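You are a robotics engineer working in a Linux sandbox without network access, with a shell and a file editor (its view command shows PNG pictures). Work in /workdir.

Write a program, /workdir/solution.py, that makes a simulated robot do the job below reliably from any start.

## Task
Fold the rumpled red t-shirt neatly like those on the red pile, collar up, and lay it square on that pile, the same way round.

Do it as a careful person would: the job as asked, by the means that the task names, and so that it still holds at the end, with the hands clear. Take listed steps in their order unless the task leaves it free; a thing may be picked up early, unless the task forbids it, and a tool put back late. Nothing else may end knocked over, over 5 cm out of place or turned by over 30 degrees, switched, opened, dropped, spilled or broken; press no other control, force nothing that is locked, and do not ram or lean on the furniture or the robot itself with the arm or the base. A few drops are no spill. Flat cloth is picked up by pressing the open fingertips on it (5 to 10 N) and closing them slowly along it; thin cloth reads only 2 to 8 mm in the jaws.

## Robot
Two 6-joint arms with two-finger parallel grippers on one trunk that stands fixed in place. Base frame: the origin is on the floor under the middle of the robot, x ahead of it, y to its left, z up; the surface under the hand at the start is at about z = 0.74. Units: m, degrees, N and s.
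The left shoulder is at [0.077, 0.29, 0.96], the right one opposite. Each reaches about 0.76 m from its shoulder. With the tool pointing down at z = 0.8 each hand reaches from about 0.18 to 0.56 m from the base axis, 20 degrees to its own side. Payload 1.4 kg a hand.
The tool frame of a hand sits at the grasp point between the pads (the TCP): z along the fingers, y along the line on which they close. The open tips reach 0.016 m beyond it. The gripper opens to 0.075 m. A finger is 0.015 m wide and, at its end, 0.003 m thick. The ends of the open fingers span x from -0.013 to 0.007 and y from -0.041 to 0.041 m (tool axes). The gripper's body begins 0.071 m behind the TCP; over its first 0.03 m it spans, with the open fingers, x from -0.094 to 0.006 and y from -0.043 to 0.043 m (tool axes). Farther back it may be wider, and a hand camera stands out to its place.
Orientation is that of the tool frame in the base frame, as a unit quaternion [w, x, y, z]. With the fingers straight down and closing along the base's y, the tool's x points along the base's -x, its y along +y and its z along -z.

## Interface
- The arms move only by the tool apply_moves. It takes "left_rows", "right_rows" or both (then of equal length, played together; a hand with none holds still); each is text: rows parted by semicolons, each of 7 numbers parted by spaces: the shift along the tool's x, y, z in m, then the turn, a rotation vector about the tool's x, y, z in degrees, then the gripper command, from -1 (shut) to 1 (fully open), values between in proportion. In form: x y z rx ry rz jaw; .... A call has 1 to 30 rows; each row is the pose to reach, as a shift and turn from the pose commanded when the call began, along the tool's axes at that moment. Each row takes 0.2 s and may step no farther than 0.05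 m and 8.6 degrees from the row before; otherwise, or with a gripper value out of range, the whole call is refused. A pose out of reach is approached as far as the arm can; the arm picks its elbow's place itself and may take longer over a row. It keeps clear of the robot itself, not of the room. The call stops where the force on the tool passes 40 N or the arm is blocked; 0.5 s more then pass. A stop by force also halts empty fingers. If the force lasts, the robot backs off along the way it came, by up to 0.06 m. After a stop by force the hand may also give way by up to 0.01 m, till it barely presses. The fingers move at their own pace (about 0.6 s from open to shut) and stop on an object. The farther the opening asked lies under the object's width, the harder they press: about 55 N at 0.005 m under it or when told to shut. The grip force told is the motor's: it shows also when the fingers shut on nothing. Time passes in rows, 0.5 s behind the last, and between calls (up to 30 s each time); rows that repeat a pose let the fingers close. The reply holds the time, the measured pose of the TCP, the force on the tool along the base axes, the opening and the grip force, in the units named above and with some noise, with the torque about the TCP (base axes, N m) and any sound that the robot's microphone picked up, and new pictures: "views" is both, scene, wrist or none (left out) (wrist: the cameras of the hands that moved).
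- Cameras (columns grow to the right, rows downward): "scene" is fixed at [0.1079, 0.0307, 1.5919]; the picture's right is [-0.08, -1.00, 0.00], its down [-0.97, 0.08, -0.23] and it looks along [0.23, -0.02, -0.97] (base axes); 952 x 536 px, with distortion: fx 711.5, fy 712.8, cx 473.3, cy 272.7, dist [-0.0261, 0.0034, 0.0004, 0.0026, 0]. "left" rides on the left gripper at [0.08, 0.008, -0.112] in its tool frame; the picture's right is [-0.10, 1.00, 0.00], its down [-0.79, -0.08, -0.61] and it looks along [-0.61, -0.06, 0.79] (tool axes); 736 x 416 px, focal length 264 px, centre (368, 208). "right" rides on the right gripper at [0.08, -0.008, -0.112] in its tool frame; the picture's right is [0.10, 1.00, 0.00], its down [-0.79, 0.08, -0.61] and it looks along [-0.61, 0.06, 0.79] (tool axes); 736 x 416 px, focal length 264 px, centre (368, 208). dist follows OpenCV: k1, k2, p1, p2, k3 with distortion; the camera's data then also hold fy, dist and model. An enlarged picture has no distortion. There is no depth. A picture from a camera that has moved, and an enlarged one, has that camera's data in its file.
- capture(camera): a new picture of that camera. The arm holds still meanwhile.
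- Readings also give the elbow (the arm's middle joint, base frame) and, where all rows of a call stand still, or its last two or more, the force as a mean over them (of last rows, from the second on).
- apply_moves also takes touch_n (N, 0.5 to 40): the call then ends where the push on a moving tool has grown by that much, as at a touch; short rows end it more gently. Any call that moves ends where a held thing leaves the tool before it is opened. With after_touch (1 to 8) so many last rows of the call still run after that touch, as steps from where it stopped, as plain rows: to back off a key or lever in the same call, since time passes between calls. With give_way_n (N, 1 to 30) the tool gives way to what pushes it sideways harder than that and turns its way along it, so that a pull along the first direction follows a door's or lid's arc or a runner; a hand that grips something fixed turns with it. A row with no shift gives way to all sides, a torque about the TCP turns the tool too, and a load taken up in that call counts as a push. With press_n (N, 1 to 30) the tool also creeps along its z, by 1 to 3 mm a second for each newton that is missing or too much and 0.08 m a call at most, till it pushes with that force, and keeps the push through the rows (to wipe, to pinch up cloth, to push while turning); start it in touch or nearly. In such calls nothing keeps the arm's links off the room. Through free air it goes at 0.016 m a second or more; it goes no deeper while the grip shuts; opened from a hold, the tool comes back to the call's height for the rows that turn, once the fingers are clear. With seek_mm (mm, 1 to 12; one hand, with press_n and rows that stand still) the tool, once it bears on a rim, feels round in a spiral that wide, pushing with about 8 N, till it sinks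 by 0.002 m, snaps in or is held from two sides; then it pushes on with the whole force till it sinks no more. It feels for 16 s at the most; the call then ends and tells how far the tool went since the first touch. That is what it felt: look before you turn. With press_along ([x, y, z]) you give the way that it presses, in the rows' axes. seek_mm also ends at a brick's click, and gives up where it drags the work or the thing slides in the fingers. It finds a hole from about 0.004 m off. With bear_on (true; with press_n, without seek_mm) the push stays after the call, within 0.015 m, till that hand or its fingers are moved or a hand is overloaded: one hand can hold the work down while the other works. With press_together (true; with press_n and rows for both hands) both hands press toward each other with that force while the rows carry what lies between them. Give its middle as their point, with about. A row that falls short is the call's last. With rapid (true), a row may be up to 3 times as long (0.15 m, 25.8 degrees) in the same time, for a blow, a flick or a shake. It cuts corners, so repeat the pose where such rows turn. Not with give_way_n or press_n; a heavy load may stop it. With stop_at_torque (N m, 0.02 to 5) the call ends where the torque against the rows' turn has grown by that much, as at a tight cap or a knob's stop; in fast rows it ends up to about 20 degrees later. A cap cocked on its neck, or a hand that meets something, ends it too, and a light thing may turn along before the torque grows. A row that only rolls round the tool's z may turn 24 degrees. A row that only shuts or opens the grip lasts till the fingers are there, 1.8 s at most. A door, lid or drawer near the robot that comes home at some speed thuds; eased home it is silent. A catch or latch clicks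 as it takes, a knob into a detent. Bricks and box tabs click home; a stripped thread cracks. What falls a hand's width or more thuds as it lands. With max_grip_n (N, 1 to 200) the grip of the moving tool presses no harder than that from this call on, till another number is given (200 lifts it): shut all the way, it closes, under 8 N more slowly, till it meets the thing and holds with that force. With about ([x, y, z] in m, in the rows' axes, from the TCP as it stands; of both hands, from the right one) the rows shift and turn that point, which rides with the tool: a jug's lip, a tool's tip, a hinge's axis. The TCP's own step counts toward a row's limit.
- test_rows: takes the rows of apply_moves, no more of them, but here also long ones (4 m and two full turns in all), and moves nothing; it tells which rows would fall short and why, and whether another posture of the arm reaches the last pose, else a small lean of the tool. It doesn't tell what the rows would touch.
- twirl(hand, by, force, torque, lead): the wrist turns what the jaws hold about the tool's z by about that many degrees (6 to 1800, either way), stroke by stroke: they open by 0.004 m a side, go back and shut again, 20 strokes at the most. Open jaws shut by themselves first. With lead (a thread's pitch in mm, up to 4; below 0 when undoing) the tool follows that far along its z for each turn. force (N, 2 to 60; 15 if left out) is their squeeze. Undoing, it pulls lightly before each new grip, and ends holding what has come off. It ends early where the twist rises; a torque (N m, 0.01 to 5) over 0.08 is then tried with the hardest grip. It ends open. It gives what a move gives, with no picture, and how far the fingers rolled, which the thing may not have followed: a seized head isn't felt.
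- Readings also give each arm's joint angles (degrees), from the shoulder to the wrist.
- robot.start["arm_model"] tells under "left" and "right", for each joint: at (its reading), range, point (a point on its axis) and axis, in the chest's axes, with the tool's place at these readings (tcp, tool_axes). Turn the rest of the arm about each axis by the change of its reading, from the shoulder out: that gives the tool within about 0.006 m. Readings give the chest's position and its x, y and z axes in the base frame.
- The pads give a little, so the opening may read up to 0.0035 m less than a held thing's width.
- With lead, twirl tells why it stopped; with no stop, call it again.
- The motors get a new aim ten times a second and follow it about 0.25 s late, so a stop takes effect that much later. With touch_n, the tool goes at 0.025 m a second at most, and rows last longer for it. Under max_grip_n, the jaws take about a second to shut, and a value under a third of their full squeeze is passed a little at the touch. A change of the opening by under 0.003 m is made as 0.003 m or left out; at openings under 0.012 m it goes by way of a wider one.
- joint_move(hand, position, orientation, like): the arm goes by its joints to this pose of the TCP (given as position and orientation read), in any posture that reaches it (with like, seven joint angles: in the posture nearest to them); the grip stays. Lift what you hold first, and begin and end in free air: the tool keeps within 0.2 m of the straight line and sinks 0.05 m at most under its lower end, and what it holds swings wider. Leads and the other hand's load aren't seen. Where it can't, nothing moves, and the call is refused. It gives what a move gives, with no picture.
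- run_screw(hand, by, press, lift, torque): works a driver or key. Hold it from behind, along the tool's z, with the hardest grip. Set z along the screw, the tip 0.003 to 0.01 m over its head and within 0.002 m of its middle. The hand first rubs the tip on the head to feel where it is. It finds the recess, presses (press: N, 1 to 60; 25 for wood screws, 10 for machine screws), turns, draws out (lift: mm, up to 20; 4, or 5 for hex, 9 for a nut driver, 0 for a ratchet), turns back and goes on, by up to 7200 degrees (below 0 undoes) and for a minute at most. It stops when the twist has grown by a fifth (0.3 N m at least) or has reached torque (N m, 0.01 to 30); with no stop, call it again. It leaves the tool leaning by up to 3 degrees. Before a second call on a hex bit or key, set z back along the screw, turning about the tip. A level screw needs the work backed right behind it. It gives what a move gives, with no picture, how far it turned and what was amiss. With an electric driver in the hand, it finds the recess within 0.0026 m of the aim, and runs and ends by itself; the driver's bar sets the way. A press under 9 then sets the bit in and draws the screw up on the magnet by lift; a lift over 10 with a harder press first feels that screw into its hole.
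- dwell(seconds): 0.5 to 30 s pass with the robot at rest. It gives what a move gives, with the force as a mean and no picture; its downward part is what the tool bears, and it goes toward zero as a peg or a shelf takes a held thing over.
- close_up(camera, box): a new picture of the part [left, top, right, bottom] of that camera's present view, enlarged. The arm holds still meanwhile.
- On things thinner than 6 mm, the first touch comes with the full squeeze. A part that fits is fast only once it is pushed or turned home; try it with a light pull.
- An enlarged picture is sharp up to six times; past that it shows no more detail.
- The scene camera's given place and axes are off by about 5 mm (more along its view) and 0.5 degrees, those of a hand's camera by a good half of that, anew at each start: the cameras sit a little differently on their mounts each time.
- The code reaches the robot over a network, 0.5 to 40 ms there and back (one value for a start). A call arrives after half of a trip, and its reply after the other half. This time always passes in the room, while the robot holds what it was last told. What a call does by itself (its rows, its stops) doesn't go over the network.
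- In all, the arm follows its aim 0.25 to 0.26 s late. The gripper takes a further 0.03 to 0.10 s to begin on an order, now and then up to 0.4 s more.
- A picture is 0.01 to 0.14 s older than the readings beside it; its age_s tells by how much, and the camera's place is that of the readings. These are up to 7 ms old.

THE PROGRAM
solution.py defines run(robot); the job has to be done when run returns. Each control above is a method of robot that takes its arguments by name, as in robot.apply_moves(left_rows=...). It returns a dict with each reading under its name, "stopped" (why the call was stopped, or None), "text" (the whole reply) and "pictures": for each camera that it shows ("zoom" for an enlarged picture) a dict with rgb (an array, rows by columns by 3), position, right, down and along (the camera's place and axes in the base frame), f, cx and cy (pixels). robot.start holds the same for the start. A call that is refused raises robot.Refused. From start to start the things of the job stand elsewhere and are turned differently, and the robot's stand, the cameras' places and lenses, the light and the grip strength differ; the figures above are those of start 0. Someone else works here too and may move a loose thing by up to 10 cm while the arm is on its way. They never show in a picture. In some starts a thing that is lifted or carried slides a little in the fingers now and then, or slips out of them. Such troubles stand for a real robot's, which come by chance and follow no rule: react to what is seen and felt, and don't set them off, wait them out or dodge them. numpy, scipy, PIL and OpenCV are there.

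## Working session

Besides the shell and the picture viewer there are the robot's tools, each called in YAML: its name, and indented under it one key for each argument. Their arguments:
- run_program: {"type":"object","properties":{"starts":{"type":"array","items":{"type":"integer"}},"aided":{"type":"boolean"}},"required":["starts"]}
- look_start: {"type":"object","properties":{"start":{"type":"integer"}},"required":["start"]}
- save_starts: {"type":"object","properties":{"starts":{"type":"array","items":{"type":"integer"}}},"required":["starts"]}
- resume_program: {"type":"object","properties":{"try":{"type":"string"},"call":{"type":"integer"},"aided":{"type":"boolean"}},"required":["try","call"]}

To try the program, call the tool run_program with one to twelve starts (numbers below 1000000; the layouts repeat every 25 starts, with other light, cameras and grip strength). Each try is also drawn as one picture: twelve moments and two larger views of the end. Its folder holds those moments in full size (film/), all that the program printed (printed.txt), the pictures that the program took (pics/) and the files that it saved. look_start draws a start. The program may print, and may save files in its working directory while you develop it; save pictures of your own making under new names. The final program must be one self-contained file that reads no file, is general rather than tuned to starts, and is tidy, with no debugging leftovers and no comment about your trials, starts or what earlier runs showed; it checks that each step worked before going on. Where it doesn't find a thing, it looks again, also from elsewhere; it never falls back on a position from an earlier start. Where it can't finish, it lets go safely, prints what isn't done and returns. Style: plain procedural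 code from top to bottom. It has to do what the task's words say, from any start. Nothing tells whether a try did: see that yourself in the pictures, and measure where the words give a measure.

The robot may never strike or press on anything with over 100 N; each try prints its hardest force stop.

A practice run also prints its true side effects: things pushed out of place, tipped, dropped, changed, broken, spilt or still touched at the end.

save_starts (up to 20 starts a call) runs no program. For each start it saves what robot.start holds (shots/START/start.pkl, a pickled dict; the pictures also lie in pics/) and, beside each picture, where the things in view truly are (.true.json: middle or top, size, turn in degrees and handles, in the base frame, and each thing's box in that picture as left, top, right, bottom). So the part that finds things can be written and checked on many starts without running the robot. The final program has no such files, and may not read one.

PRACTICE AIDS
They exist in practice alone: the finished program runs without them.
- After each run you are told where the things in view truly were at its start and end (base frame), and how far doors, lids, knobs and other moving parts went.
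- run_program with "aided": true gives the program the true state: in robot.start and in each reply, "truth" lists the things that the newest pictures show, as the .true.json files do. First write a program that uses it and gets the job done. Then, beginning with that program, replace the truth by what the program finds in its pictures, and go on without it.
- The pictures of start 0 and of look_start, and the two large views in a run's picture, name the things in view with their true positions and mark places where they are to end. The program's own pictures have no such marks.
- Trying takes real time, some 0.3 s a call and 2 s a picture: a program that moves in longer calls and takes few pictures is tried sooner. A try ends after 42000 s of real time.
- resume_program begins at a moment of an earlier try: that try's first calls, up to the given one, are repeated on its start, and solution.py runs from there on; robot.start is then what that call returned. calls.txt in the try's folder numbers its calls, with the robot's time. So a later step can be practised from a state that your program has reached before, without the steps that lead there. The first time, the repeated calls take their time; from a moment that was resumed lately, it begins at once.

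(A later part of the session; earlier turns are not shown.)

View /workdir/pics/m0.png

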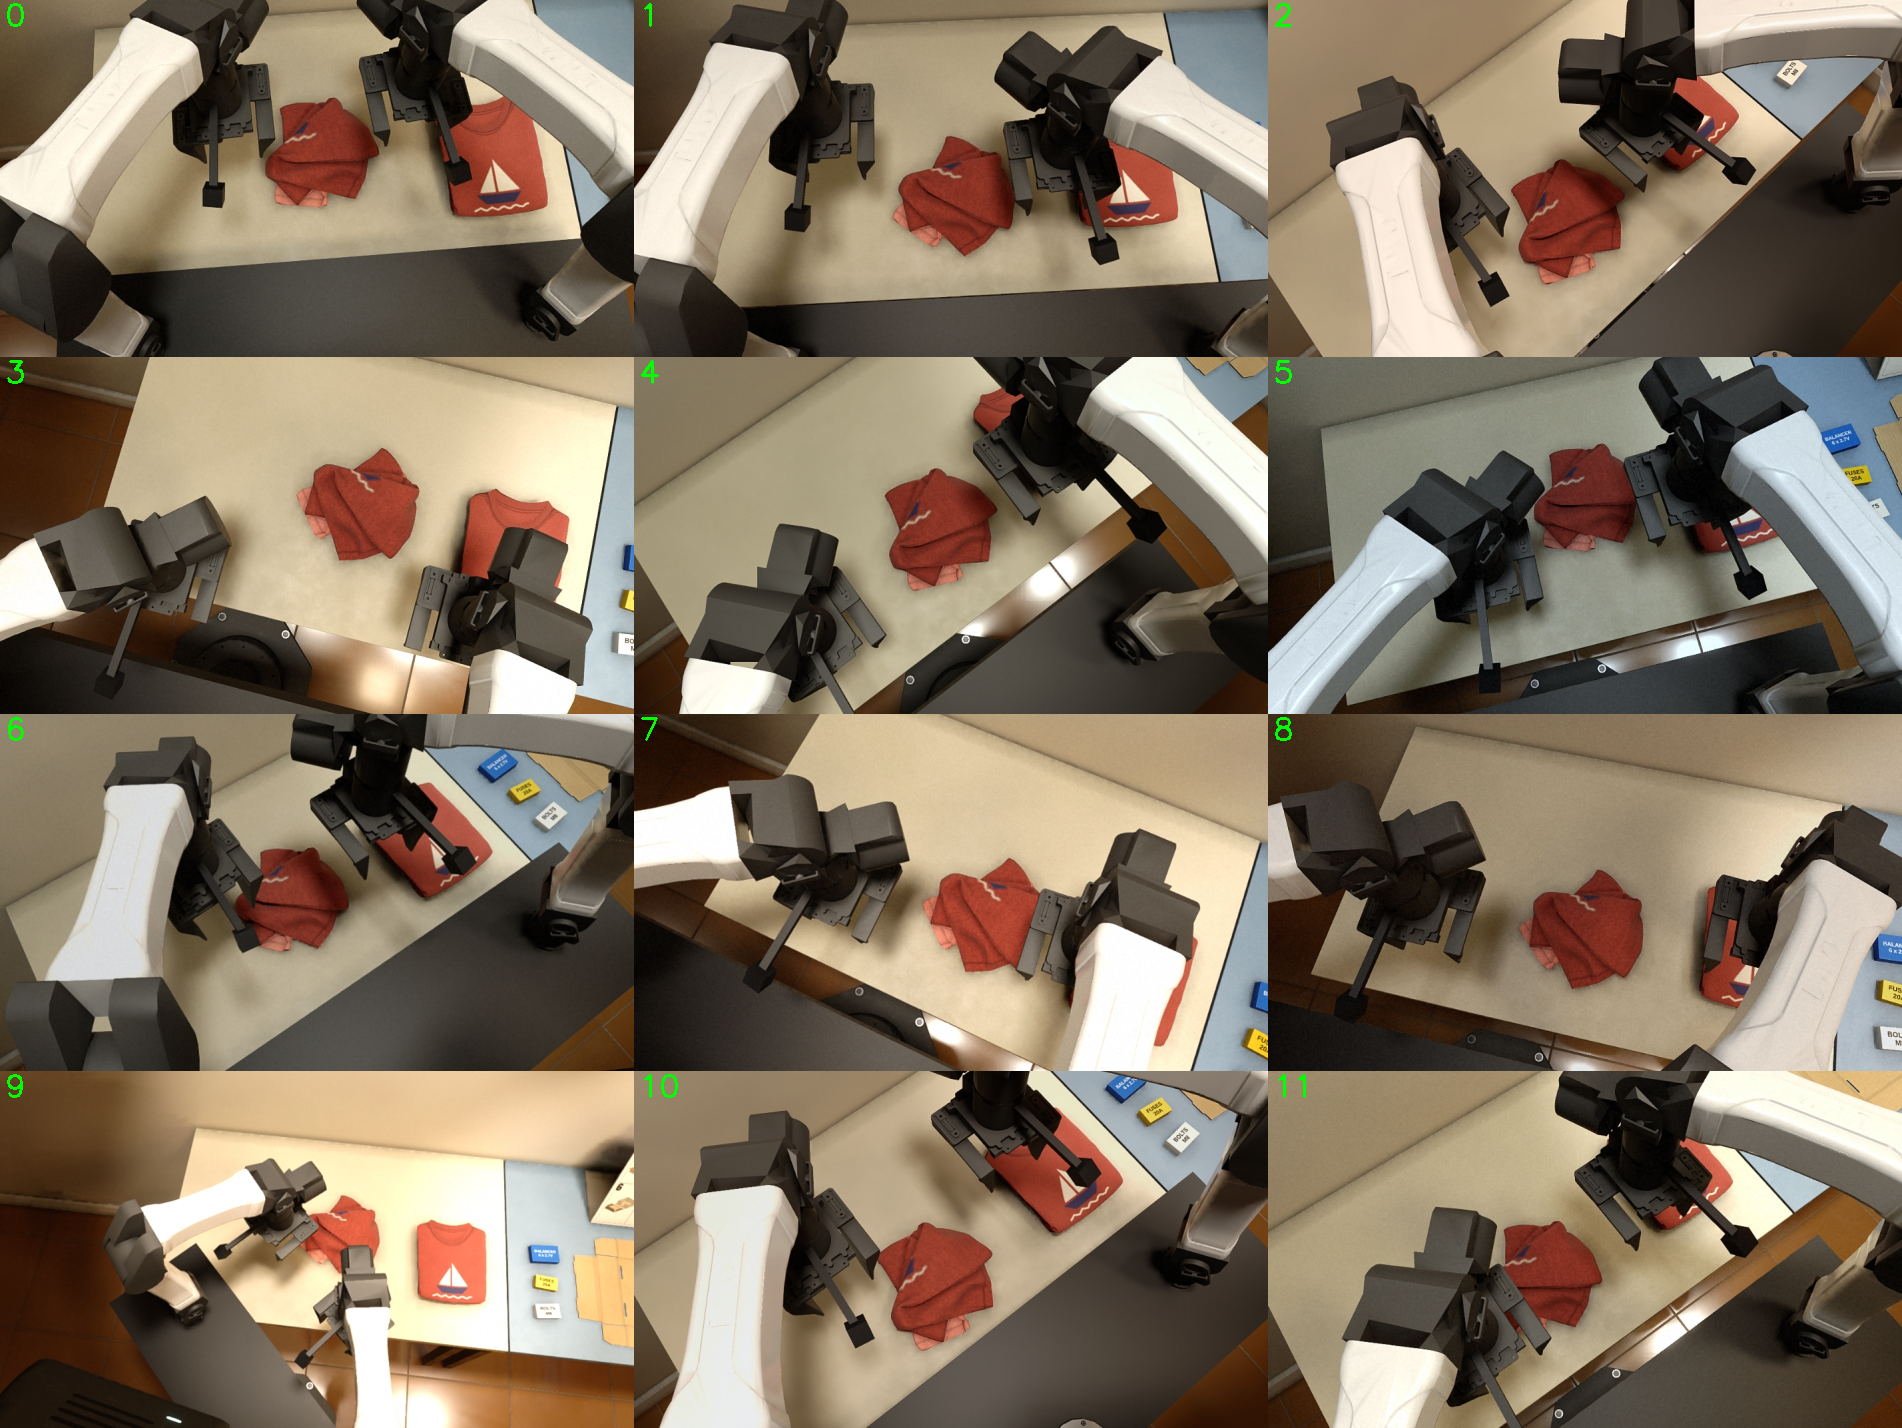

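```bash
cd /workdir; python3 - <<'E'
import pickle,cv2,numpy as np,json,os
S=sorted(int(s) for s in os.listdir('shots'))
for s in S:
    d=pickle.load(open(f'/workdir/shots/{s}/start.pkl','rb'))
    T={}
    for c in ['scene','left','right']:
        for t in json.load(open(f'shots/{s}/pics/000_{c}.true.json'))['things']:
            if t['name'] not in T or t['centre'][2]>T[t['name']]['centre'][2]: T[t['name']]=t
    h=T['red t-shirt'];p=T['folded red t-shirt']
    oc=np.array(h['own_corners']); v=oc[3]-oc[2]
    print(s,'cam',d['pictures']['scene']['position'].round(2),d['pictures']['scene']['f'],'heap',h['centre'][:2],round(np.degrees(np.arctan2(v[1],v[0]))-p['yaw']-89),'pile',p['centre'],p['yaw'],p['size'])
ims=[]
for s in S[20:]:
    d=pickle.load(open(f'/workdir/shots/{s}/start.pkl','rb'))
    im=cv2.resize(d['pictures']['scene']['rgb'][:,:,::-1],(476,268),interpolation=cv2.INTER_AREA)
    cv2.putText(im,str(s),(5,25),0,1,(0,255,0),2)
    ims.append(im)
cv2.imwrite('/workdir/pics/m2.png',np.vstack([np.hstack(ims[i:i+4]) for i in range(0,20,4)]))
E
```

```text
0 cam [0.11 0.03 1.59] 711.5 heap [0.372, 0.009] 135 pile [0.333, -0.297, 0.771] -89.0 [0.189, 0.229, 0.021]
1 cam [0.13 0.08 1.58] 711.5 heap [0.349, 0.043] 106 pile [0.383, -0.247, 0.771] -89.0 [0.189, 0.229, 0.021]
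2 cam [0.15 0.18 1.58] 711.5 heap [0.359, 0.036] 120 pile [0.383, -0.247, 0.771] -89.0 [0.189, 0.229, 0.021]
3 cam [ 0.33 -0.18  1.6 ] 711.5 heap [0.511, -0.226] 94 pile [0.483, -0.497, 0.771] -89.0 [0.189, 0.229, 0.021]
4 cam [ 0.22 -0.09  1.59] 711.5 heap [0.395, -0.185] 121 pile [0.433, -0.447, 0.771] -89.0 [0.189, 0.229, 0.021]
5 cam [ 0.17 -0.07  1.59] 711.5 heap [0.491, -0.148] 125 pile [0.433, -0.397, 0.771] -89.0 [0.189, 0.229, 0.021]
6 cam [0.07 0.14 1.57] 711.5 heap [0.376, -0.019] 97 pile [0.333, -0.297, 0.771] -89.0 [0.189, 0.229, 0.021]
7 cam [ 0.22 -0.2   1.58] 711.5 heap [0.423, -0.193] 104 pile [0.433, -0.447, 0.771] -89.0 [0.189, 0.229, 0.021]
8 cam [ 0.17 -0.25  1.57] 711.5 heap [0.408, -0.215] 101 pile [0.433, -0.497, 0.771] -89.0 [0.189, 0.229, 0.021]
9 cam [ 0.12 -0.06  1.93] 711.5 heap [0.493, 0.259] 105 pile [0.658, 0.026, 0.771] -44.0 [0.189, 0.229, 0.021]
10 cam [0.13 0.1  1.58] 711.5 heap [0.299, 0.0] 131 pile [0.333, -0.297, 0.771] -89.0 [0.189, 0.229, 0.021]
11 cam [0.17 0.03 1.58] 711.5 heap [0.395, -0.041] 102 pile [0.433, -0.347, 0.771] -89.0 [0.189, 0.229, 0.021]
12 cam [ 0.1  -0.02  1.92] 711.5 heap [0.411, 0.108] 89 pile [0.433, -0.197, 0.771] -89.0 [0.189, 0.229, 0.021]
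13 cam [0.12 0.07 1.59] 711.5 heap [0.331, 0.148] 115 pile [0.333, -0.197, 0.771] -89.0 [0.189, 0.229, 0.021]
14 cam [ 0.03 -0.01  1.93] 711.5 heap [0.464, 0.276] 105 pile [0.658, 0.026, 0.771] -44.0 [0.189, 0.229, 0.021]
15 cam [ 0.18 -0.1   1.59] 711.5 heap [0.371, -0.077] 124 pile [0.383, -0.347, 0.771] -89.0 [0.189, 0.229, 0.021]
16 cam [0.17 0.03 1.59] 711.5 heap [0.296, -0.031] 117 pile [0.333, -0.297, 0.771] -89.0 [0.189, 0.229, 0.021]
17 cam [ 0.17 -0.2   1.58] 711.5 heap [0.505, -0.091] 117 pile [0.433, -0.397, 0.771] -89.0 [0.189, 0.229, 0.021]
18 cam [ 0.18 -0.07  1.59] 711.5 heap [0.476, -0.06] 104 pile [0.433, -0.397, 0.771] -89.0 [0.189, 0.229, 0.021]
19 cam [0.22 0.21 1.64] 711.5 heap [0.498, 0.231] 105 pile [0.658, 0.026, 0.771] -44.0 [0.189, 0.229, 0.021]
20 cam [ 0.28 -0.15  1.59] 711.5 heap [0.385, -0.122] 96 pile [0.433, -0.397, 0.771] -89.0 [0.189, 0.229, 0.021]
21 cam [0.15 0.03 1.59] 711.5 heap [0.371, 0.08] 94 pile [0.383, -0.247, 0.771] -89.0 [0.189, 0.229, 0.021]
22 cam [0.14 0.1  1.58] 711.5 heap [0.375, 0.265] 112 pile [0.587, 0.026, 0.771] -44.0 [0.189, 0.229, 0.021]
23 cam [ 0.22 -0.09  1.58] 711.5 heap [0.406, -0.192] 106 pile [0.433, -0.447, 0.771] -89.0 [0.189, 0.229, 0.021]
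24 cam [ 0.15 -0.16  1.57] 711.5 heap [0.485, -0.086] 127 pile [0.433, -0.397, 0.771] -89.0 [0.189, 0.229, 0.021]
25 cam [ 0.14 -0.11  1.59] 711.5 heap [0.372, 0.009] 135 pile [0.333, -0.297, 0.771] -89.0 [0.189, 0.229, 0.021]
26 cam [0.18 0.13 1.59] 711.5 heap [0.349, 0.043] 106 pile [0.383, -0.247, 0.771] -89.0 [0.189, 0.229, 0.021]
27 cam [ 0.16 -0.03  1.58] 711.5 heap [0.359, 0.036] 120 pile [0.383, -0.247, 0.771] -89.0 [0.189, 0.229, 0.021]
34 cam [0.17 0.15 1.63] 711.5 heap [0.493, 0.259] 105 pile [0.658, 0.026, 0.771] -44.0 [0.189, 0.229, 0.021]
39 cam [0.38 0.06 1.61] 711.5 heap [0.464, 0.276] 105 pile [0.658, 0.026, 0.771] -44.0 [0.189, 0.229, 0.021]
50 cam [0.15 0.04 1.6 ] 711.5 heap [0.372, 0.009] 135 pile [0.333, -0.297, 0.771] -89.0 [0.189, 0.229, 0.021]
75 cam [0.15 0.03 1.6 ] 711.5 heap [0.372, 0.009] 135 pile [0.333, -0.297, 0.771] -89.0 [0.189, 0.229, 0.021]
1002 cam [ 0.24 -0.02  1.6 ] 711.5 heap [0.359, 0.036] 120 pile [0.383, -0.247, 0.771] -89.0 [0.189, 0.229, 0.021]
1003 cam [ 0.19 -0.11  1.58] 711.5 heap [0.511, -0.226] 94 pile [0.483, -0.497, 0.771] -89.0 [0.189, 0.229, 0.021]
1007 cam [ 0.16 -0.2   1.57] 711.5 heap [0.423, -0.193] 104 pile [0.433, -0.447, 0.771] -89.0 [0.189, 0.229, 0.021]
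1009 cam [0.13 0.18 1.61] 711.5 heap [0.493, 0.259] 105 pile [0.658, 0.026, 0.771] -44.0 [0.189, 0.229, 0.021]
1012 cam [0.12 0.05 1.56] 711.5 heap [0.411, 0.108] 89 pile [0.433, -0.197, 0.771] -89.0 [0.189, 0.229, 0.021]
1014 cam [0.22 0.05 1.61] 702.0 heap [0.464, 0.276] 105 pile [0.658, 0.026, 0.771] -44.0 [0.189, 0.229, 0.021]
1017 cam [ 0.19 -0.07  1.59] 711.5 heap [0.505, -0.091] 117 pile [0.433, -0.397, 0.771] -89.0 [0.189, 0.229, 0.021]
1019 cam [0.11 0.12 1.6 ] 711.5 heap [0.498, 0.231] 105 pile [0.658, 0.026, 0.771] -44.0 [0.189, 0.229, 0.021]
```

View /workdir/pics/m2.png

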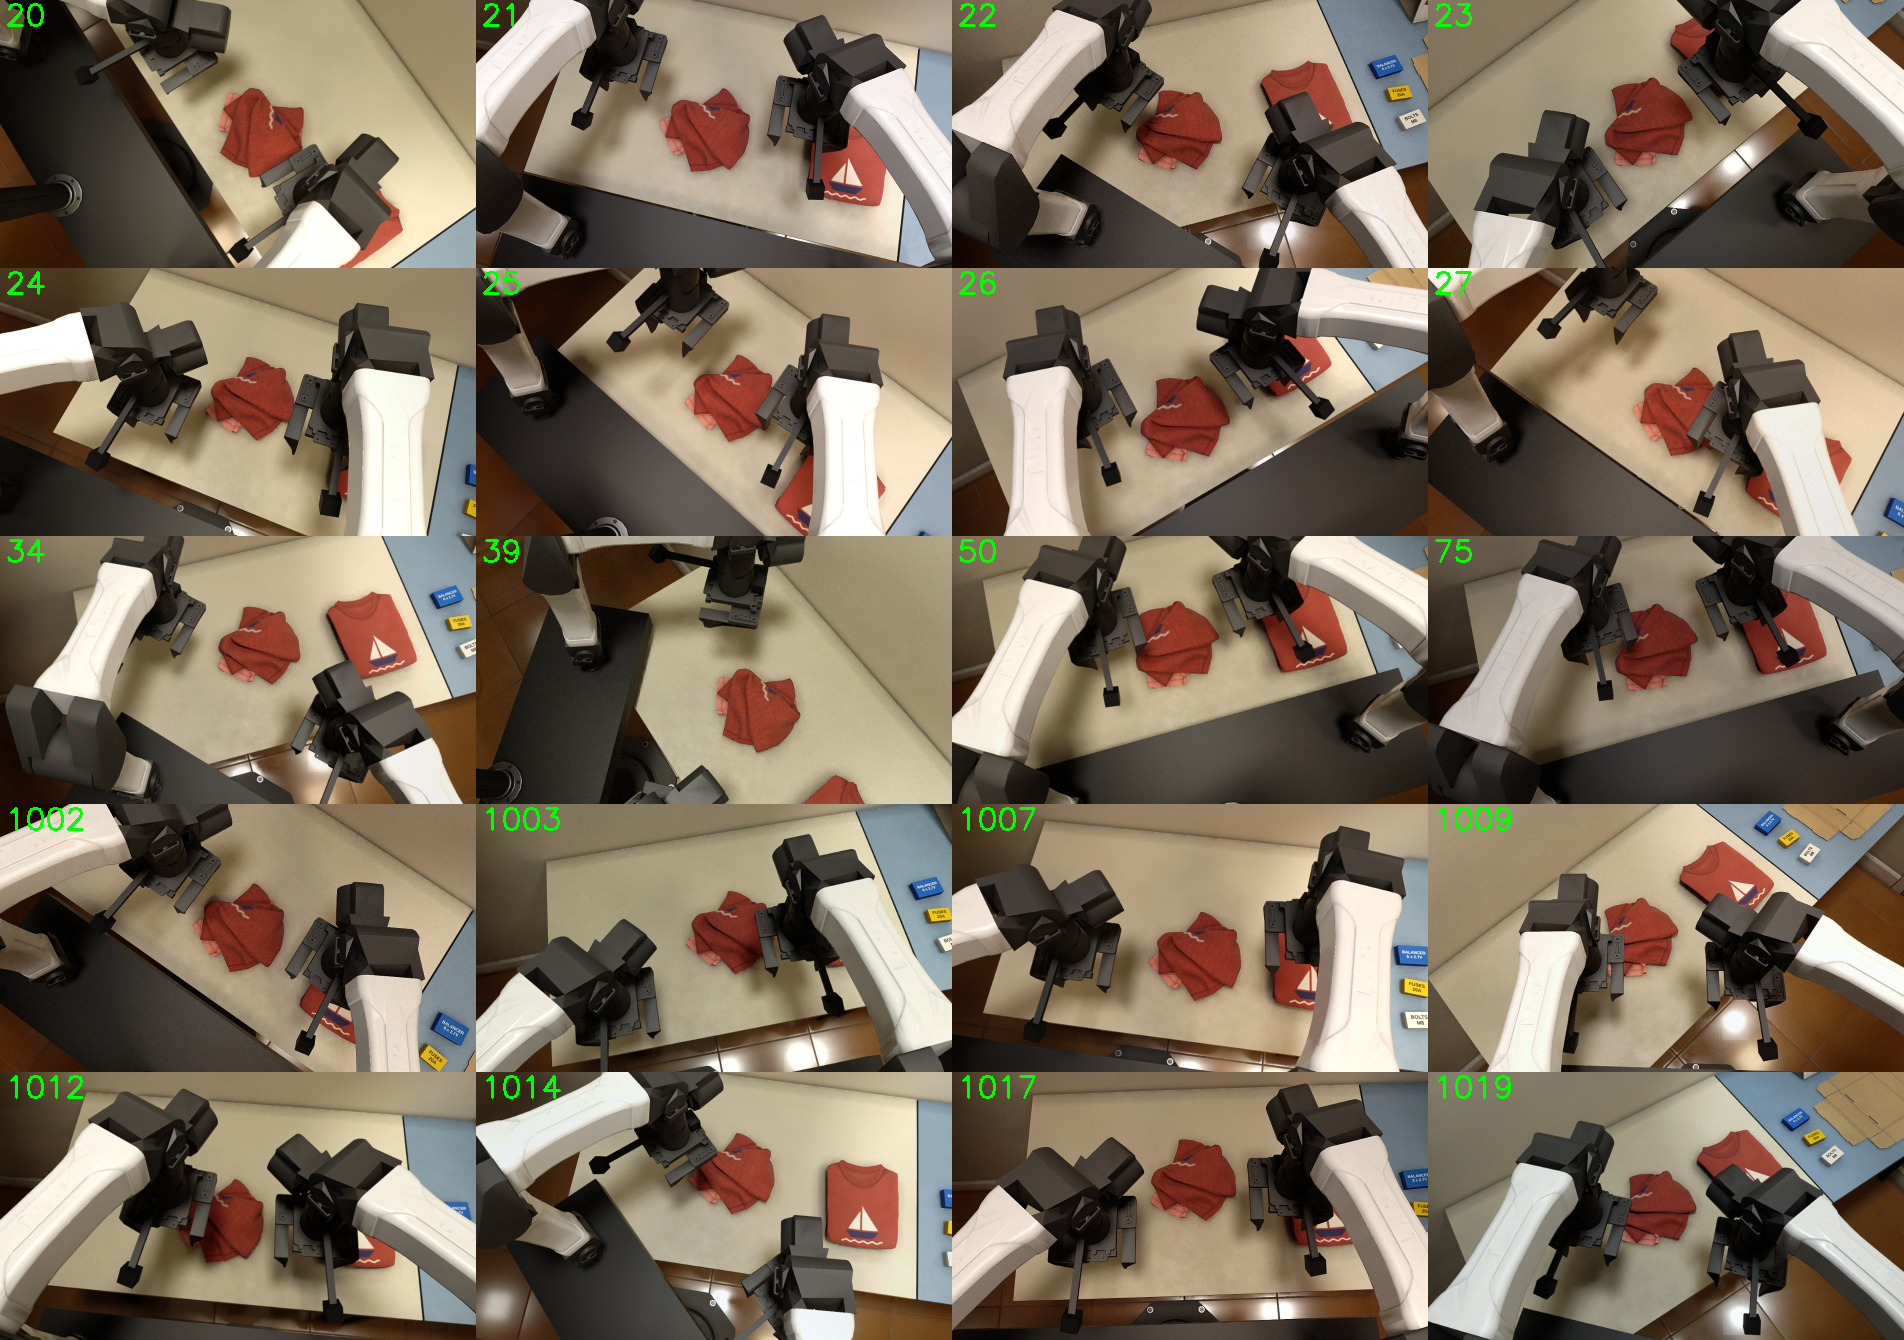

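```bash
mkdir -p /workdir/dev; cd /workdir; cat > solution.py <<'E'
import numpy as np, time, os, sys
from scipy.spatial.transform import Rotation as Rot
def run(robot):
    print(os.getcwd(), sys.version)
    t=time.time()
    s=robot.start
    print(s.get('truth'))
    n=10
    def rows(p,q):
        d=np.array(q)-np.array(p)
        return ';'.join(f'{-d[0]*i/n:.4f} {d[1]*i/n:.4f} {-d[2]*i/n:.4f} 0 0 0 1' for i in range(1,n+1))
    r=robot.apply_moves(left_rows=rows(s['left_position'],[0.25,0.5,1.0]),right_rows=rows(s['right_position'],[0.2,-0.56,1.0]),views='both')
    print(r['text'],time.time()-t)
    print(r.keys())
    r=robot.close_up(camera='scene',box=[360,130,610,330])
    print(r['text'],time.time()-t)
    print({k:{a:(b if a!='rgb' else b.shape) for a,b in v.items()} for k,v in r['pictures'].items()})
    r=robot.close_up(camera='scene',box=[620,120,870,340])
    print(time.time()-t)
    r=robot.test_rows(left_rows='-0.3 -0.3 0.2 0 0 0 1; -0.5 -0.3 0.2 0 0 0 1')
    print(r)
E
```

```text
(no output)
```

run_program:
  starts: [0]
  aided: true

```text
start 0: the program ran to its end; ended at 3 s after 4 calls; force stops 0; side effects: none; picture: runs/004_start0/film.png
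truly, at the start (base frame, m): red t-shirt middle [0.372, 0.009, 0.762], its own corners (two of the hem, then the upper outer ends) [[0.334, -0.031, 0.743], [0.374, 0.016, 0.742], [0.426, -0.036, 0.741], [0.289, 0.1, 0.741]], the middle of its top edge [0.402, 0.059, 0.742], 22% lying open; folded red t-shirt middle [0.333, -0.297, 0.771], turned -89.0 degrees; folded red t-shirt middle [0.344, -0.304, 0.75], turned -91.0 degrees
truly, at the end (base frame, m): red t-shirt middle [0.372, 0.009, 0.762], its own corners (two of the hem, then the upper outer ends) [[0.334, -0.031, 0.743], [0.374, 0.016, 0.742], [0.426, -0.036, 0.741], [0.289, 0.1, 0.741]], the middle of its top edge [0.402, 0.059, 0.742], 22% lying open; bolt pack middle [0.23, -0.547, 0.748], turned -83.0 degrees; fuse pack middle [0.305, -0.547, 0.748], turned -95.0 degrees; flat card box inner wall middle [0.31, -0.657, 0.741], turned to -0.0 degrees (shut 90.0, open 0.0); flat card box right front ear middle [0.191, -0.72, 0.741], turned to -0.0 degrees (shut 90.0, open 0.0); flat card box wall top middle [0.31, -0.688, 0.741], turned to -0.0 degrees (shut 90.0, open 0.0); balancer pack middle [0.385, -0.547, 0.749], turned -86.0 degrees; flat card box front wall middle [0.31, -0.719, 0.741], turned to -0.0 degrees (shut 90.0, open 0.0); flat card box right side middle [0.191, -0.82, 0.741], turned to -0.0 degrees (shut 90.0, open 0.0); folded red t-shirt middle [0.333, -0.297, 0.771], turned -89.0 degrees; flat card box left front ear middle [0.429, -0.72, 0.741], turned to -0.0 degrees (shut 90.0, open 0.0); folded red t-shirt middle [0.344, -0.304, 0.75], turned -91.0 degrees; flat card box middle [0.31, -0.82, 0.741], turned -180.0 degrees; flat card box left side middle [0.429, -0.82, 0.741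], turned to -0.0 degrees (shut 90.0, open 0.0); flat card box right back ear middle [0.191, -0.92, 0.741], turned to 0.0 degrees (shut 90.0, open 0.0)
truly, parts that move: flat card box inner wall turns from 90 (shut) to 0 (open) degrees: -0 at the start, -0 to -0 on the way, -0 at the end; flat card box right front ear turns from 90 (shut) to 0 (open) degrees: -0 at the start, -0 to -0 on the way, -0 at the end; flat card box wall top turns from 90 (shut) to 0 (open) degrees: -0 at the start, -0 to -0 on the way, -0 at the end; flat card box front wall turns from 90 (shut) to 0 (open) degrees: -0 at the start, -0 to -0 on the way, -0 at the end; flat card box right side turns from 90 (shut) to 0 (open) degrees: -0 at the start, -0 to -0 on the way, -0 at the end; flat card box left front ear turns from 90 (shut) to 0 (open) degrees: -0 at the start, -0 to -0 on the way, -0 at the end; flat card box left side turns from 90 (shut) to 0 (open) degrees: -0 at the start, -0 to -0 on the way, -0 at the end; flat card box right back ear turns from 90 (shut) to 0 (open) degrees: 0 at the start, 0 to 0 on the way, 0 at the end
': [0.23, -0.547, 0.748], 'size': [0.06, 0.036, 0.017], 'yaw': -83.0, 'tilt': 0, 'foot_top_z': [0.74, 0.757]}, {'name': 'fuse pack', 'centre': [0.305, -0.547, 0.748], 'size': [0.056, 0.034, 0.017], 'yaw': -95.0, 'tilt': 0, 'foot_top_z': [0.74, 0.757]}, {'name': 'flat card box inner wall', 'centre': [0.31, -0.657, 0.741], 'handles': [[0.31, -0.638, 0.741]], 'moves': 'turns', 'axis': [1.0, 0.0, 0.0], 'pivot': [0.31, -0.684, 0.741], 'now': -0.0, 'shut_open': [90.0, 0.0]}, {'name': 'flat card box right front ear', 'centre': [0.191, -0.72, 0.741], 'handles': [[0.195, -0.698, 0.741]], 'moves': 'turns', 'axis': [1.0, 0.0, 0.0], 'pivot': [0.19, -0.75, 0.741],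 'now': -0.0, 'shut_open': [90.0, 0.0]}, {'name': 'flat card box wall top', 'centre': [0.31, -0.688, 0.741], 'moves': 'turns', 'axis': [1.0, 0.0, 0.0], 'pivot': [0.31, -0.691, 0.741], 'now': -0.0, 'shut_open': [90.0, 0.0]}, {'name': 'balancer pack', 'centre': [0.385, -0.547, 0.749], 'size': [0.072, 0.046, 0.018], 'yaw': -86.0, 'tilt': 0, 'foot_top_z': [0.74, 0.758]}, {'name': 'flat card box front wall', 'centre': [0.31, -0.719, 0.741], 'moves': 'turns', 'axis': [1.0, 0.0, 0.0], 'pivot': [0.31, -0.746, 0.741], 'now': -0.0, 'shut_open': [90.0, 0.0]}, {'name': 'flat card box right side', 'centre': [0.191, -0.82, 0.741], 'moves': 'turns', 'axis': [0.0, 1.0, 0.0], 'pivot': [0.218, -0.82, 0.741], 'now': -0.0, 'shut_open': [90.0, 0.0]}, {'name': 'folded red t-shirt', 'centre': [0.333, -0.297, 0.771], 'size': [0.189, 0.229, 0.021], 'yaw': -89.0, 'tilt': 0, 'foot_top_z': [0.761, 0.782]}, {'name': 'flat card box left front ear', 'centre': [0.429, -0.72, 0.741], 'handles': [[0.418, -0.698, 0.741]], 'moves': 'turns', 'axis': [1.0, 0.0, 0.0], 'pivot': [0.43, -0.75, 0.741], 'now': -0.0, 'shut_open': [90.0, 0.0]}, {'name': 'folded red t-shirt', 'centre': [0.344, -0.304, 0.75], 'size': [0.189, 0.229, 0.021], 'yaw': -91.0, 'tilt': 0, 'foot_top_z': [0.738, 0.762]}, {'name': 'flat card box', 'centre': [0.31, -0.82, 0.741], 'size': [0.183, 0.148, 0.003], 'yaw': -180.0, 'tilt': 0, 'foot_top_z': [0.74, 0.743]}, {'name': 'flat card box left side', 'centre': [0.429, -0.82, 0.741], 'moves': 'turns', 'axis': [0.0, -1.0, 0.0], 'pivot': [0.401, -0.82, 0.741], 'now': -0.0, 'shut_open': [90.0, 0.0]}, {'name': 'flat card box right back ear', 'centre': [0.191, -0.92, 0.741], 'handles': [[0.195, -0.943, 0.741]], 'moves': 'turns', 'axis': [-1.0, 0.0, 0.0], 'pivot': [0.19, -0.891, 0.741], 'now': 0.0, 'shut_open':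 [90.0, 0.0]}], 'pictures': {}}
```

```bash
cd /workdir/runs/004_start0; ls -R . | head -50; cut -c1-400 printed.txt; cat calls.txt
```

```text
.:
calls.txt
film
film.png
pics
printed.txt
solution.py

./film:
00_0s.png
01_0s.png
02_0s.png
03_3s.png
04_3s.png
05_3s.png
06_3s.png
07_3s.png
08_3s.png
09_3s.png
10_3s.png
11_3s.png

./pics:
000_left.json
000_left.png
000_right.json
000_right.png
000_scene.json
000_scene.png
001_left.json
001_left.png
001_right.json
001_right.png
001_scene.json
001_scene.png
002_zoom.json
002_zoom.png
003_zoom.json
003_zoom.png
/workdir/runs/004_start0 3.13.15 (main, Aug  5 2026, 12:25:43) [GCC 15.3.0]
[{'name': 'red t-shirt', 'centre': [0.372, 0.009, 0.762], 'corners': [[0.278, 0.097, 0.745], [0.276, -0.048, 0.755], [0.411, -0.078, 0.756], [0.46, 0.077, 0.75]], 'top_z': 0.805, 'own_corners': [[0.334, -0.031, 0.743], [0.374, 0.016, 0.742], [0.426, -0.036, 0.741], [0.289, 0.1, 0.741]], 'lies_open': 0.22, 'neck': [0.402, 0.059, 0.742]}, {'name': 'folded red t-shirt', 'centre': [0.333, -0.297, 0.77
time_s: 2.6
left_position: [0.2518, 0.5002, 1.0007]
left_orientation: [0.0, 0.001, 1.0, 0.001]
left_contact_force: [-3.1, -3.2, -2.8]
left_torque: [0.08, -0.03, 0.05]
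left_width: 0.075
left_grasp_force: 0.1
left_joint angles: [-40.3, 8.2, 0.0, 91.0, 80.7, 90.1, -40.3]
left_elbow: [0.104, 0.3369, 1.2211]
right_position: [0.1966, -0.559, 0.9993]
right_orientation: [-0.002, 0.002, 1.0, 0.0]
right_contact_force: [-3.6, 4.3, -2.3]
right_torque: [-0.06, 0.02, -0.04]
right_width: 0.075
right_grasp_force: 0.0
right_joint angles: [-55.1, 9.8, 0.0, 89.6, 80.7, 90.1, -54.8]
right_elbow: [0.097, -0.353, 1.2201]
left joints allow a turn about the tool's z of: [80.0, -170.0]
right joints allow a turn about the tool's z of: [180.0, -60.0]
chest position: [-0.0001, -0.0001, 0.9602]
chest axes: [[1.0, 0.0, 0.0], [0.0, 1.0, 0.0], [0.0, 0.0, 1.0]] 9.819255590438843
dict_keys(['stopped', 'text', 'time_s', 'left_position', 'left_orientation', 'left_contact_force', 'left_torque', 'left_width', 'left_grasp_force', 'left_joint angles', 'left_elbow', 'right_position', 'right_orientation', 'right_contact_force', 'right_torque', 'right_width', 'right_grasp_force', 'right_joint angles', 'right_elbow', "left joints allow a turn about the tool's z of", "right joints al
2.68 times; it has an f, cx and cy of its own 11.22011685371399
{'zoom': {'position': array([0.1079, 0.0307, 1.5919]), 'right': array([-0.0839, -0.9965,  0.    ]), 'down': array([-0.9689,  0.0816, -0.2338]), 'along': array([ 0.233 , -0.0196, -0.9723]), 'f': 1908.3, 'cx': 445.0, 'cy': 383.0, 'age_s': 0.076, 'rgb': (537, 952, 3)}}
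12.63300371170044
{'stopped': None, 'text': 'left hand would fall short: row 1, 2 (row 1: joint 4 at its end (1 is at the shoulder); short by 0.019 m and 0.0 degrees; no clear posture reaches the last pose from here)', 'left hand would fall short': 'row 1, 2 (row 1: joint 4 at its end (1 is at the shoulder); short by 0.019 m and 0.0 degrees; no clear posture reaches the last pose from here)', 'truth': [{'name': 're
1 2.6 s apply_moves
2 2.6 s close_up
3 2.6 s close_up
4 2.7 s test_rows
```

View /workdir/runs/004_start0/pics/001_scene.png

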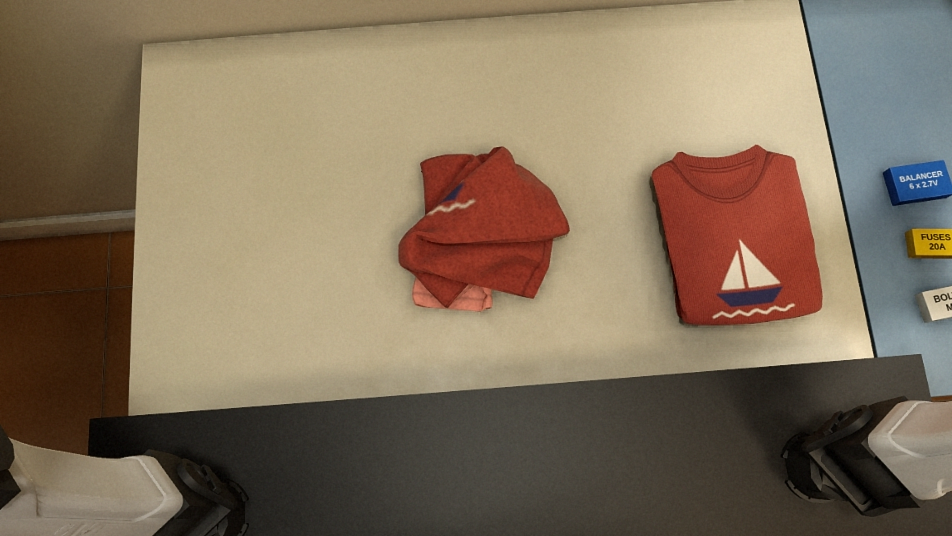

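View /workdir/runs/004_start0/pics/002_zoom.png

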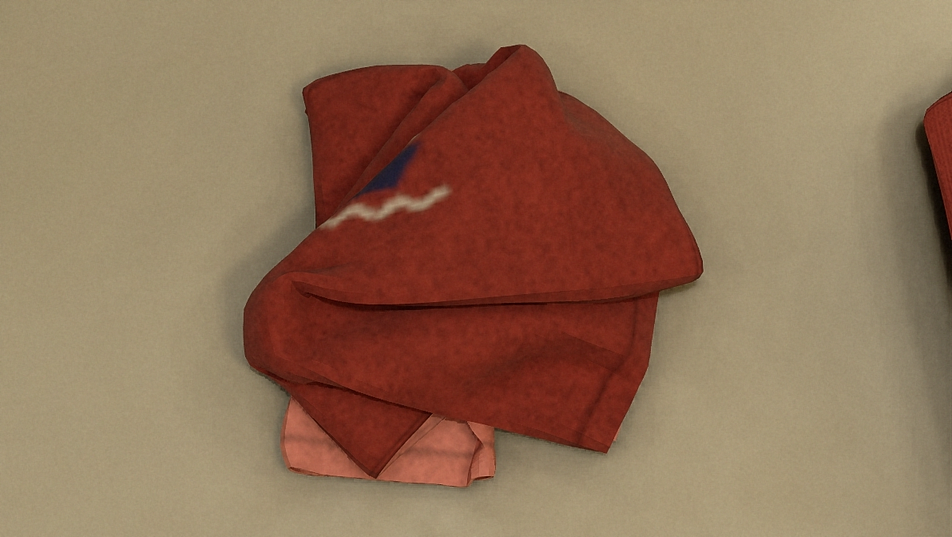

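View /workdir/runs/004_start0/pics/003_zoom.png

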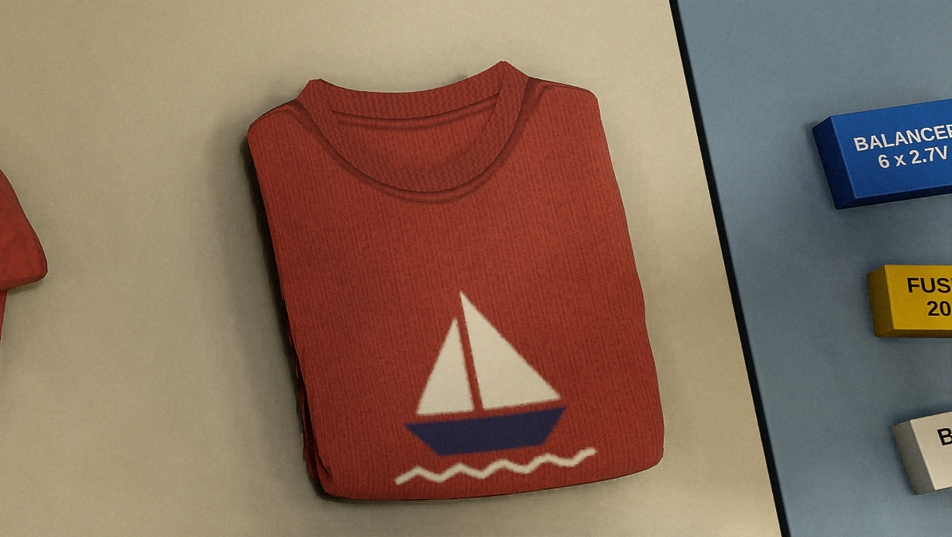

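View /workdir/runs/004_start0/film.png

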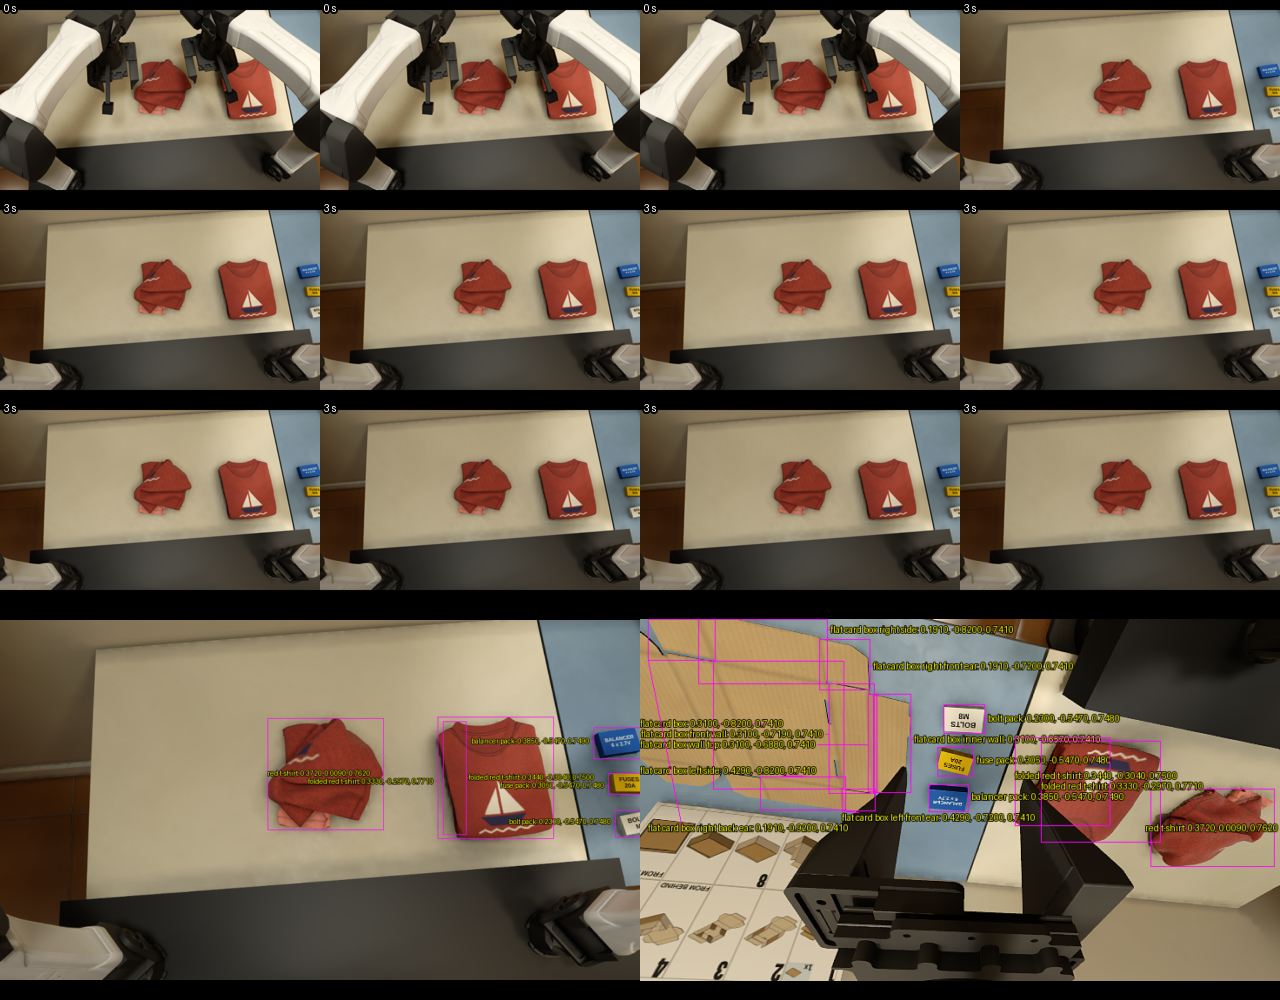

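```bash
cd /workdir; cat > dev/u.py <<'E'
import numpy as np, cv2, json, pickle, glob, os
def load(path):
    d=json.load(open(path[:-4]+'.json'))
    for k in ('position','right','down','along','dist'):
        if k in d: d[k]=np.array(d[k],float)
    d['rgb']=cv2.imread(path)[:,:,::-1].copy()
    return d
def start(s): return pickle.load(open(f'/workdir/shots/{s}/start.pkl','rb'))
def proj(c,P):
    P=np.asarray(P,float)-c['position']
    z=np.maximum(P@c['along'],1e-3);x=P@c['right']/z;y=P@c['down']/z
    if 'dist' in c:
        k1,k2,p1,p2,k3=c['dist'];r=x*x+y*y;g=1+k1*r+k2*r*r+k3*r**3
        x,y=x*g+2*p1*x*y+p2*(r+2*x*x),y*g+p1*(r+2*y*y)+2*p2*x*y
    return np.stack([c['f']*x+c['cx'],c.get('fy',c['f'])*y+c['cy']],-1)
def top(c,z=0.74,x=(0,0.95),y=(-0.7,0.7),res=0.002,grid=True):
    X,Y=np.meshgrid(np.arange(x[1],x[0],-res),np.arange(y[1],y[0],-res),indexing='ij')
    uv=proj(c,np.stack([X,Y,X*0+z],-1)).astype(np.float32)
    im=cv2.remap(c['rgb'][:,:,::-1].copy(),uv[...,0],uv[...,1],cv2.INTER_LINEAR)
    if grid:
        for gx in np.arange(np.ceil(x[0]*10),x[1]*10+.01)/10:
            r=int(round((x[1]-gx)/res)); cv2.putText(im,f'{gx:.1f}',(0,r+4),0,0.4,(255,255,0))
            for gy in np.arange(np.ceil(y[0]*10),y[1]*10+.01)/10:
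                q=int(round((y[1]-gy)/res)); cv2.drawMarker(im,(q,r),(255,255,0),0,5)
                cv2.putText(im,f'{gy:.1f}',(q-12,10),0,0.4,(255,255,0))
    return im
def tile(ims,n,path):
    h=max(i.shape[0] for i in ims);w=max(i.shape[1] for i in ims)
    ims=[cv2.copyMakeBorder(i,0,h-i.shape[0],0,w-i.shape[1],0) for i in ims]
    while len(ims)%n: ims.append(ims[0]*0)
    cv2.imwrite(path,np.vstack([np.hstack(ims[i:i+n]) for i in range(0,len(ims),n)]))
E
python3 - <<'E'
import sys; sys.path.insert(0,'/workdir/dev')
from u import *
ims=[top(load('/workdir/runs/004_start0/pics/001_scene.png'),x=(-0.1,1.1),y=(-0.8,0.9))]
for s in (12,14,3): ims.append(top(start(s)['pictures']['scene'],x=(-0.1,1.1),y=(-0.8,0.9)))
tile(ims,2,'/workdir/pics/a.png')
for s in os.listdir('/workdir/shots'):
    c=start(s)['pictures']; print(s,c['scene']['model'],c['scene']['dist'],c['scene']['rgb'].shape,c['left']['f'],c['left'].get('dist'))
E
```

```text
3 radial [-0.0261  0.0034  0.0004  0.0026  0.    ] (536, 952, 3) 263.6 None
75 radial [-0.0261  0.0034  0.0004  0.0026  0.    ] (536, 952, 3) 263.6 None
1009 radial [-0.0261  0.0034  0.0004  0.0026  0.    ] (536, 952, 3) 263.6 None
39 radial [-0.0261  0.0034  0.0004  0.0026  0.    ] (536, 952, 3) 263.6 None
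23 radial [-0.0261  0.0034  0.0004  0.0026  0.    ] (536, 952, 3) 263.6 None
1019 radial [-0.0261  0.0034  0.0004  0.0026  0.    ] (536, 952, 3) 263.6 None
8 radial [-0.0261  0.0034  0.0004  0.0026  0.    ] (536, 952, 3) 263.6 None
5 radial [-0.0261  0.0034  0.0004  0.0026  0.    ] (536, 952, 3) 263.6 None
17 radial [-0.0261  0.0034  0.0004  0.0026  0.    ] (536, 952, 3) 263.6 None
26 radial [-0.0261  0.0034  0.0004  0.0026  0.    ] (536, 952, 3) 263.6 None
27 radial [-0.0261  0.0034  0.0004  0.0026  0.    ] (536, 952, 3) 263.6 None
21 radial [-0.0261  0.0034  0.0004  0.0026  0.    ] (536, 952, 3) 263.6 None
9 radial [-0.0261  0.0034  0.0004  0.0026  0.    ] (536, 952, 3) 263.6 None
2 radial [-0.0261  0.0034  0.0004  0.0026  0.    ] (536, 952, 3) 263.6 None
1002 radial [-0.0261  0.0034  0.0004  0.0026  0.    ] (536, 952, 3) 263.6 None
1012 radial [-0.0261  0.0034  0.0004  0.0026  0.    ] (536, 952, 3) 263.6 None
11 radial [-0.0261  0.0034  0.0004  0.0026  0.    ] (536, 952, 3) 263.6 None
25 radial [-0.0261  0.0034  0.0004  0.0026  0.    ] (536, 952, 3) 263.6 None
13 radial [-0.0261  0.0034  0.0004  0.0026  0.    ] (536, 952, 3) 263.6 None
6 radial [-0.0261  0.0034  0.0004  0.0026  0.    ] (536, 952, 3) 263.6 None
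14 radial [-0.0261  0.0034  0.0004  0.0026  0.    ] (536, 952, 3) 263.6 None
19 radial [-0.0261  0.0034  0.0004  0.0026  0.    ] (536, 952, 3) 263.6 None
24 radial [-0.0261  0.0034  0.0004  0.0026  0.    ] (536, 952, 3) 263.6 None
1003 radial [-0.0261  0.0034  0.0004  0.0026  0.    ] (536, 952, 3) 263.6 None
7 radial [-0.0261  0.0034  0.0004  0.0026  0.    ] (536, 952, 3) 263.6 None
0 radial [-0.0261  0.0034  0.0004  0.0026  0.    ] (536, 952, 3) 263.6 None
22 radial [-0.0261  0.0034  0.0004  0.0026  0.    ] (536, 952, 3) 263.6 None
20 radial [-0.0261  0.0034  0.0004  0.0026  0.    ] (536, 952, 3) 263.6 None
10 radial [-0.0261  0.0034  0.0004  0.0026  0.    ] (536, 952, 3) 263.6 None
18 radial [-0.0261  0.0034  0.0004  0.0026  0.    ] (536, 952, 3) 263.6 None
15 radial [-0.0261  0.0034  0.0004  0.0026  0.    ] (536, 952, 3) 263.6 None
1007 radial [-0.0261  0.0034  0.0004  0.0026  0.    ] (536, 952, 3) 263.6 None
12 radial [-0.0261  0.0034  0.0004  0.0026  0.    ] (536, 952, 3) 263.6 None
16 radial [-0.0261  0.0034  0.0004  0.0026  0.    ] (536, 952, 3) 263.6 None
50 radial [-0.0261  0.0034  0.0004  0.0026  0.    ] (536, 952, 3) 263.6 None
4 radial [-0.0261  0.0034  0.0004  0.0026  0.    ] (536, 952, 3) 263.6 None
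1017 radial [-0.0261  0.0034  0.0004  0.0026  0.    ] (536, 952, 3) 263.6 None
1 radial [-0.0261  0.0034  0.0004  0.0026  0.    ] (536, 952, 3) 263.6 None
1014 radial [-0.0261  0.0034  0.0004  0.0026  0.    ] (536, 952, 3) 263.6 None
34 radial [-0.0261  0.0034  0.0004  0.0026  0.    ] (536, 952, 3) 263.6 None
```

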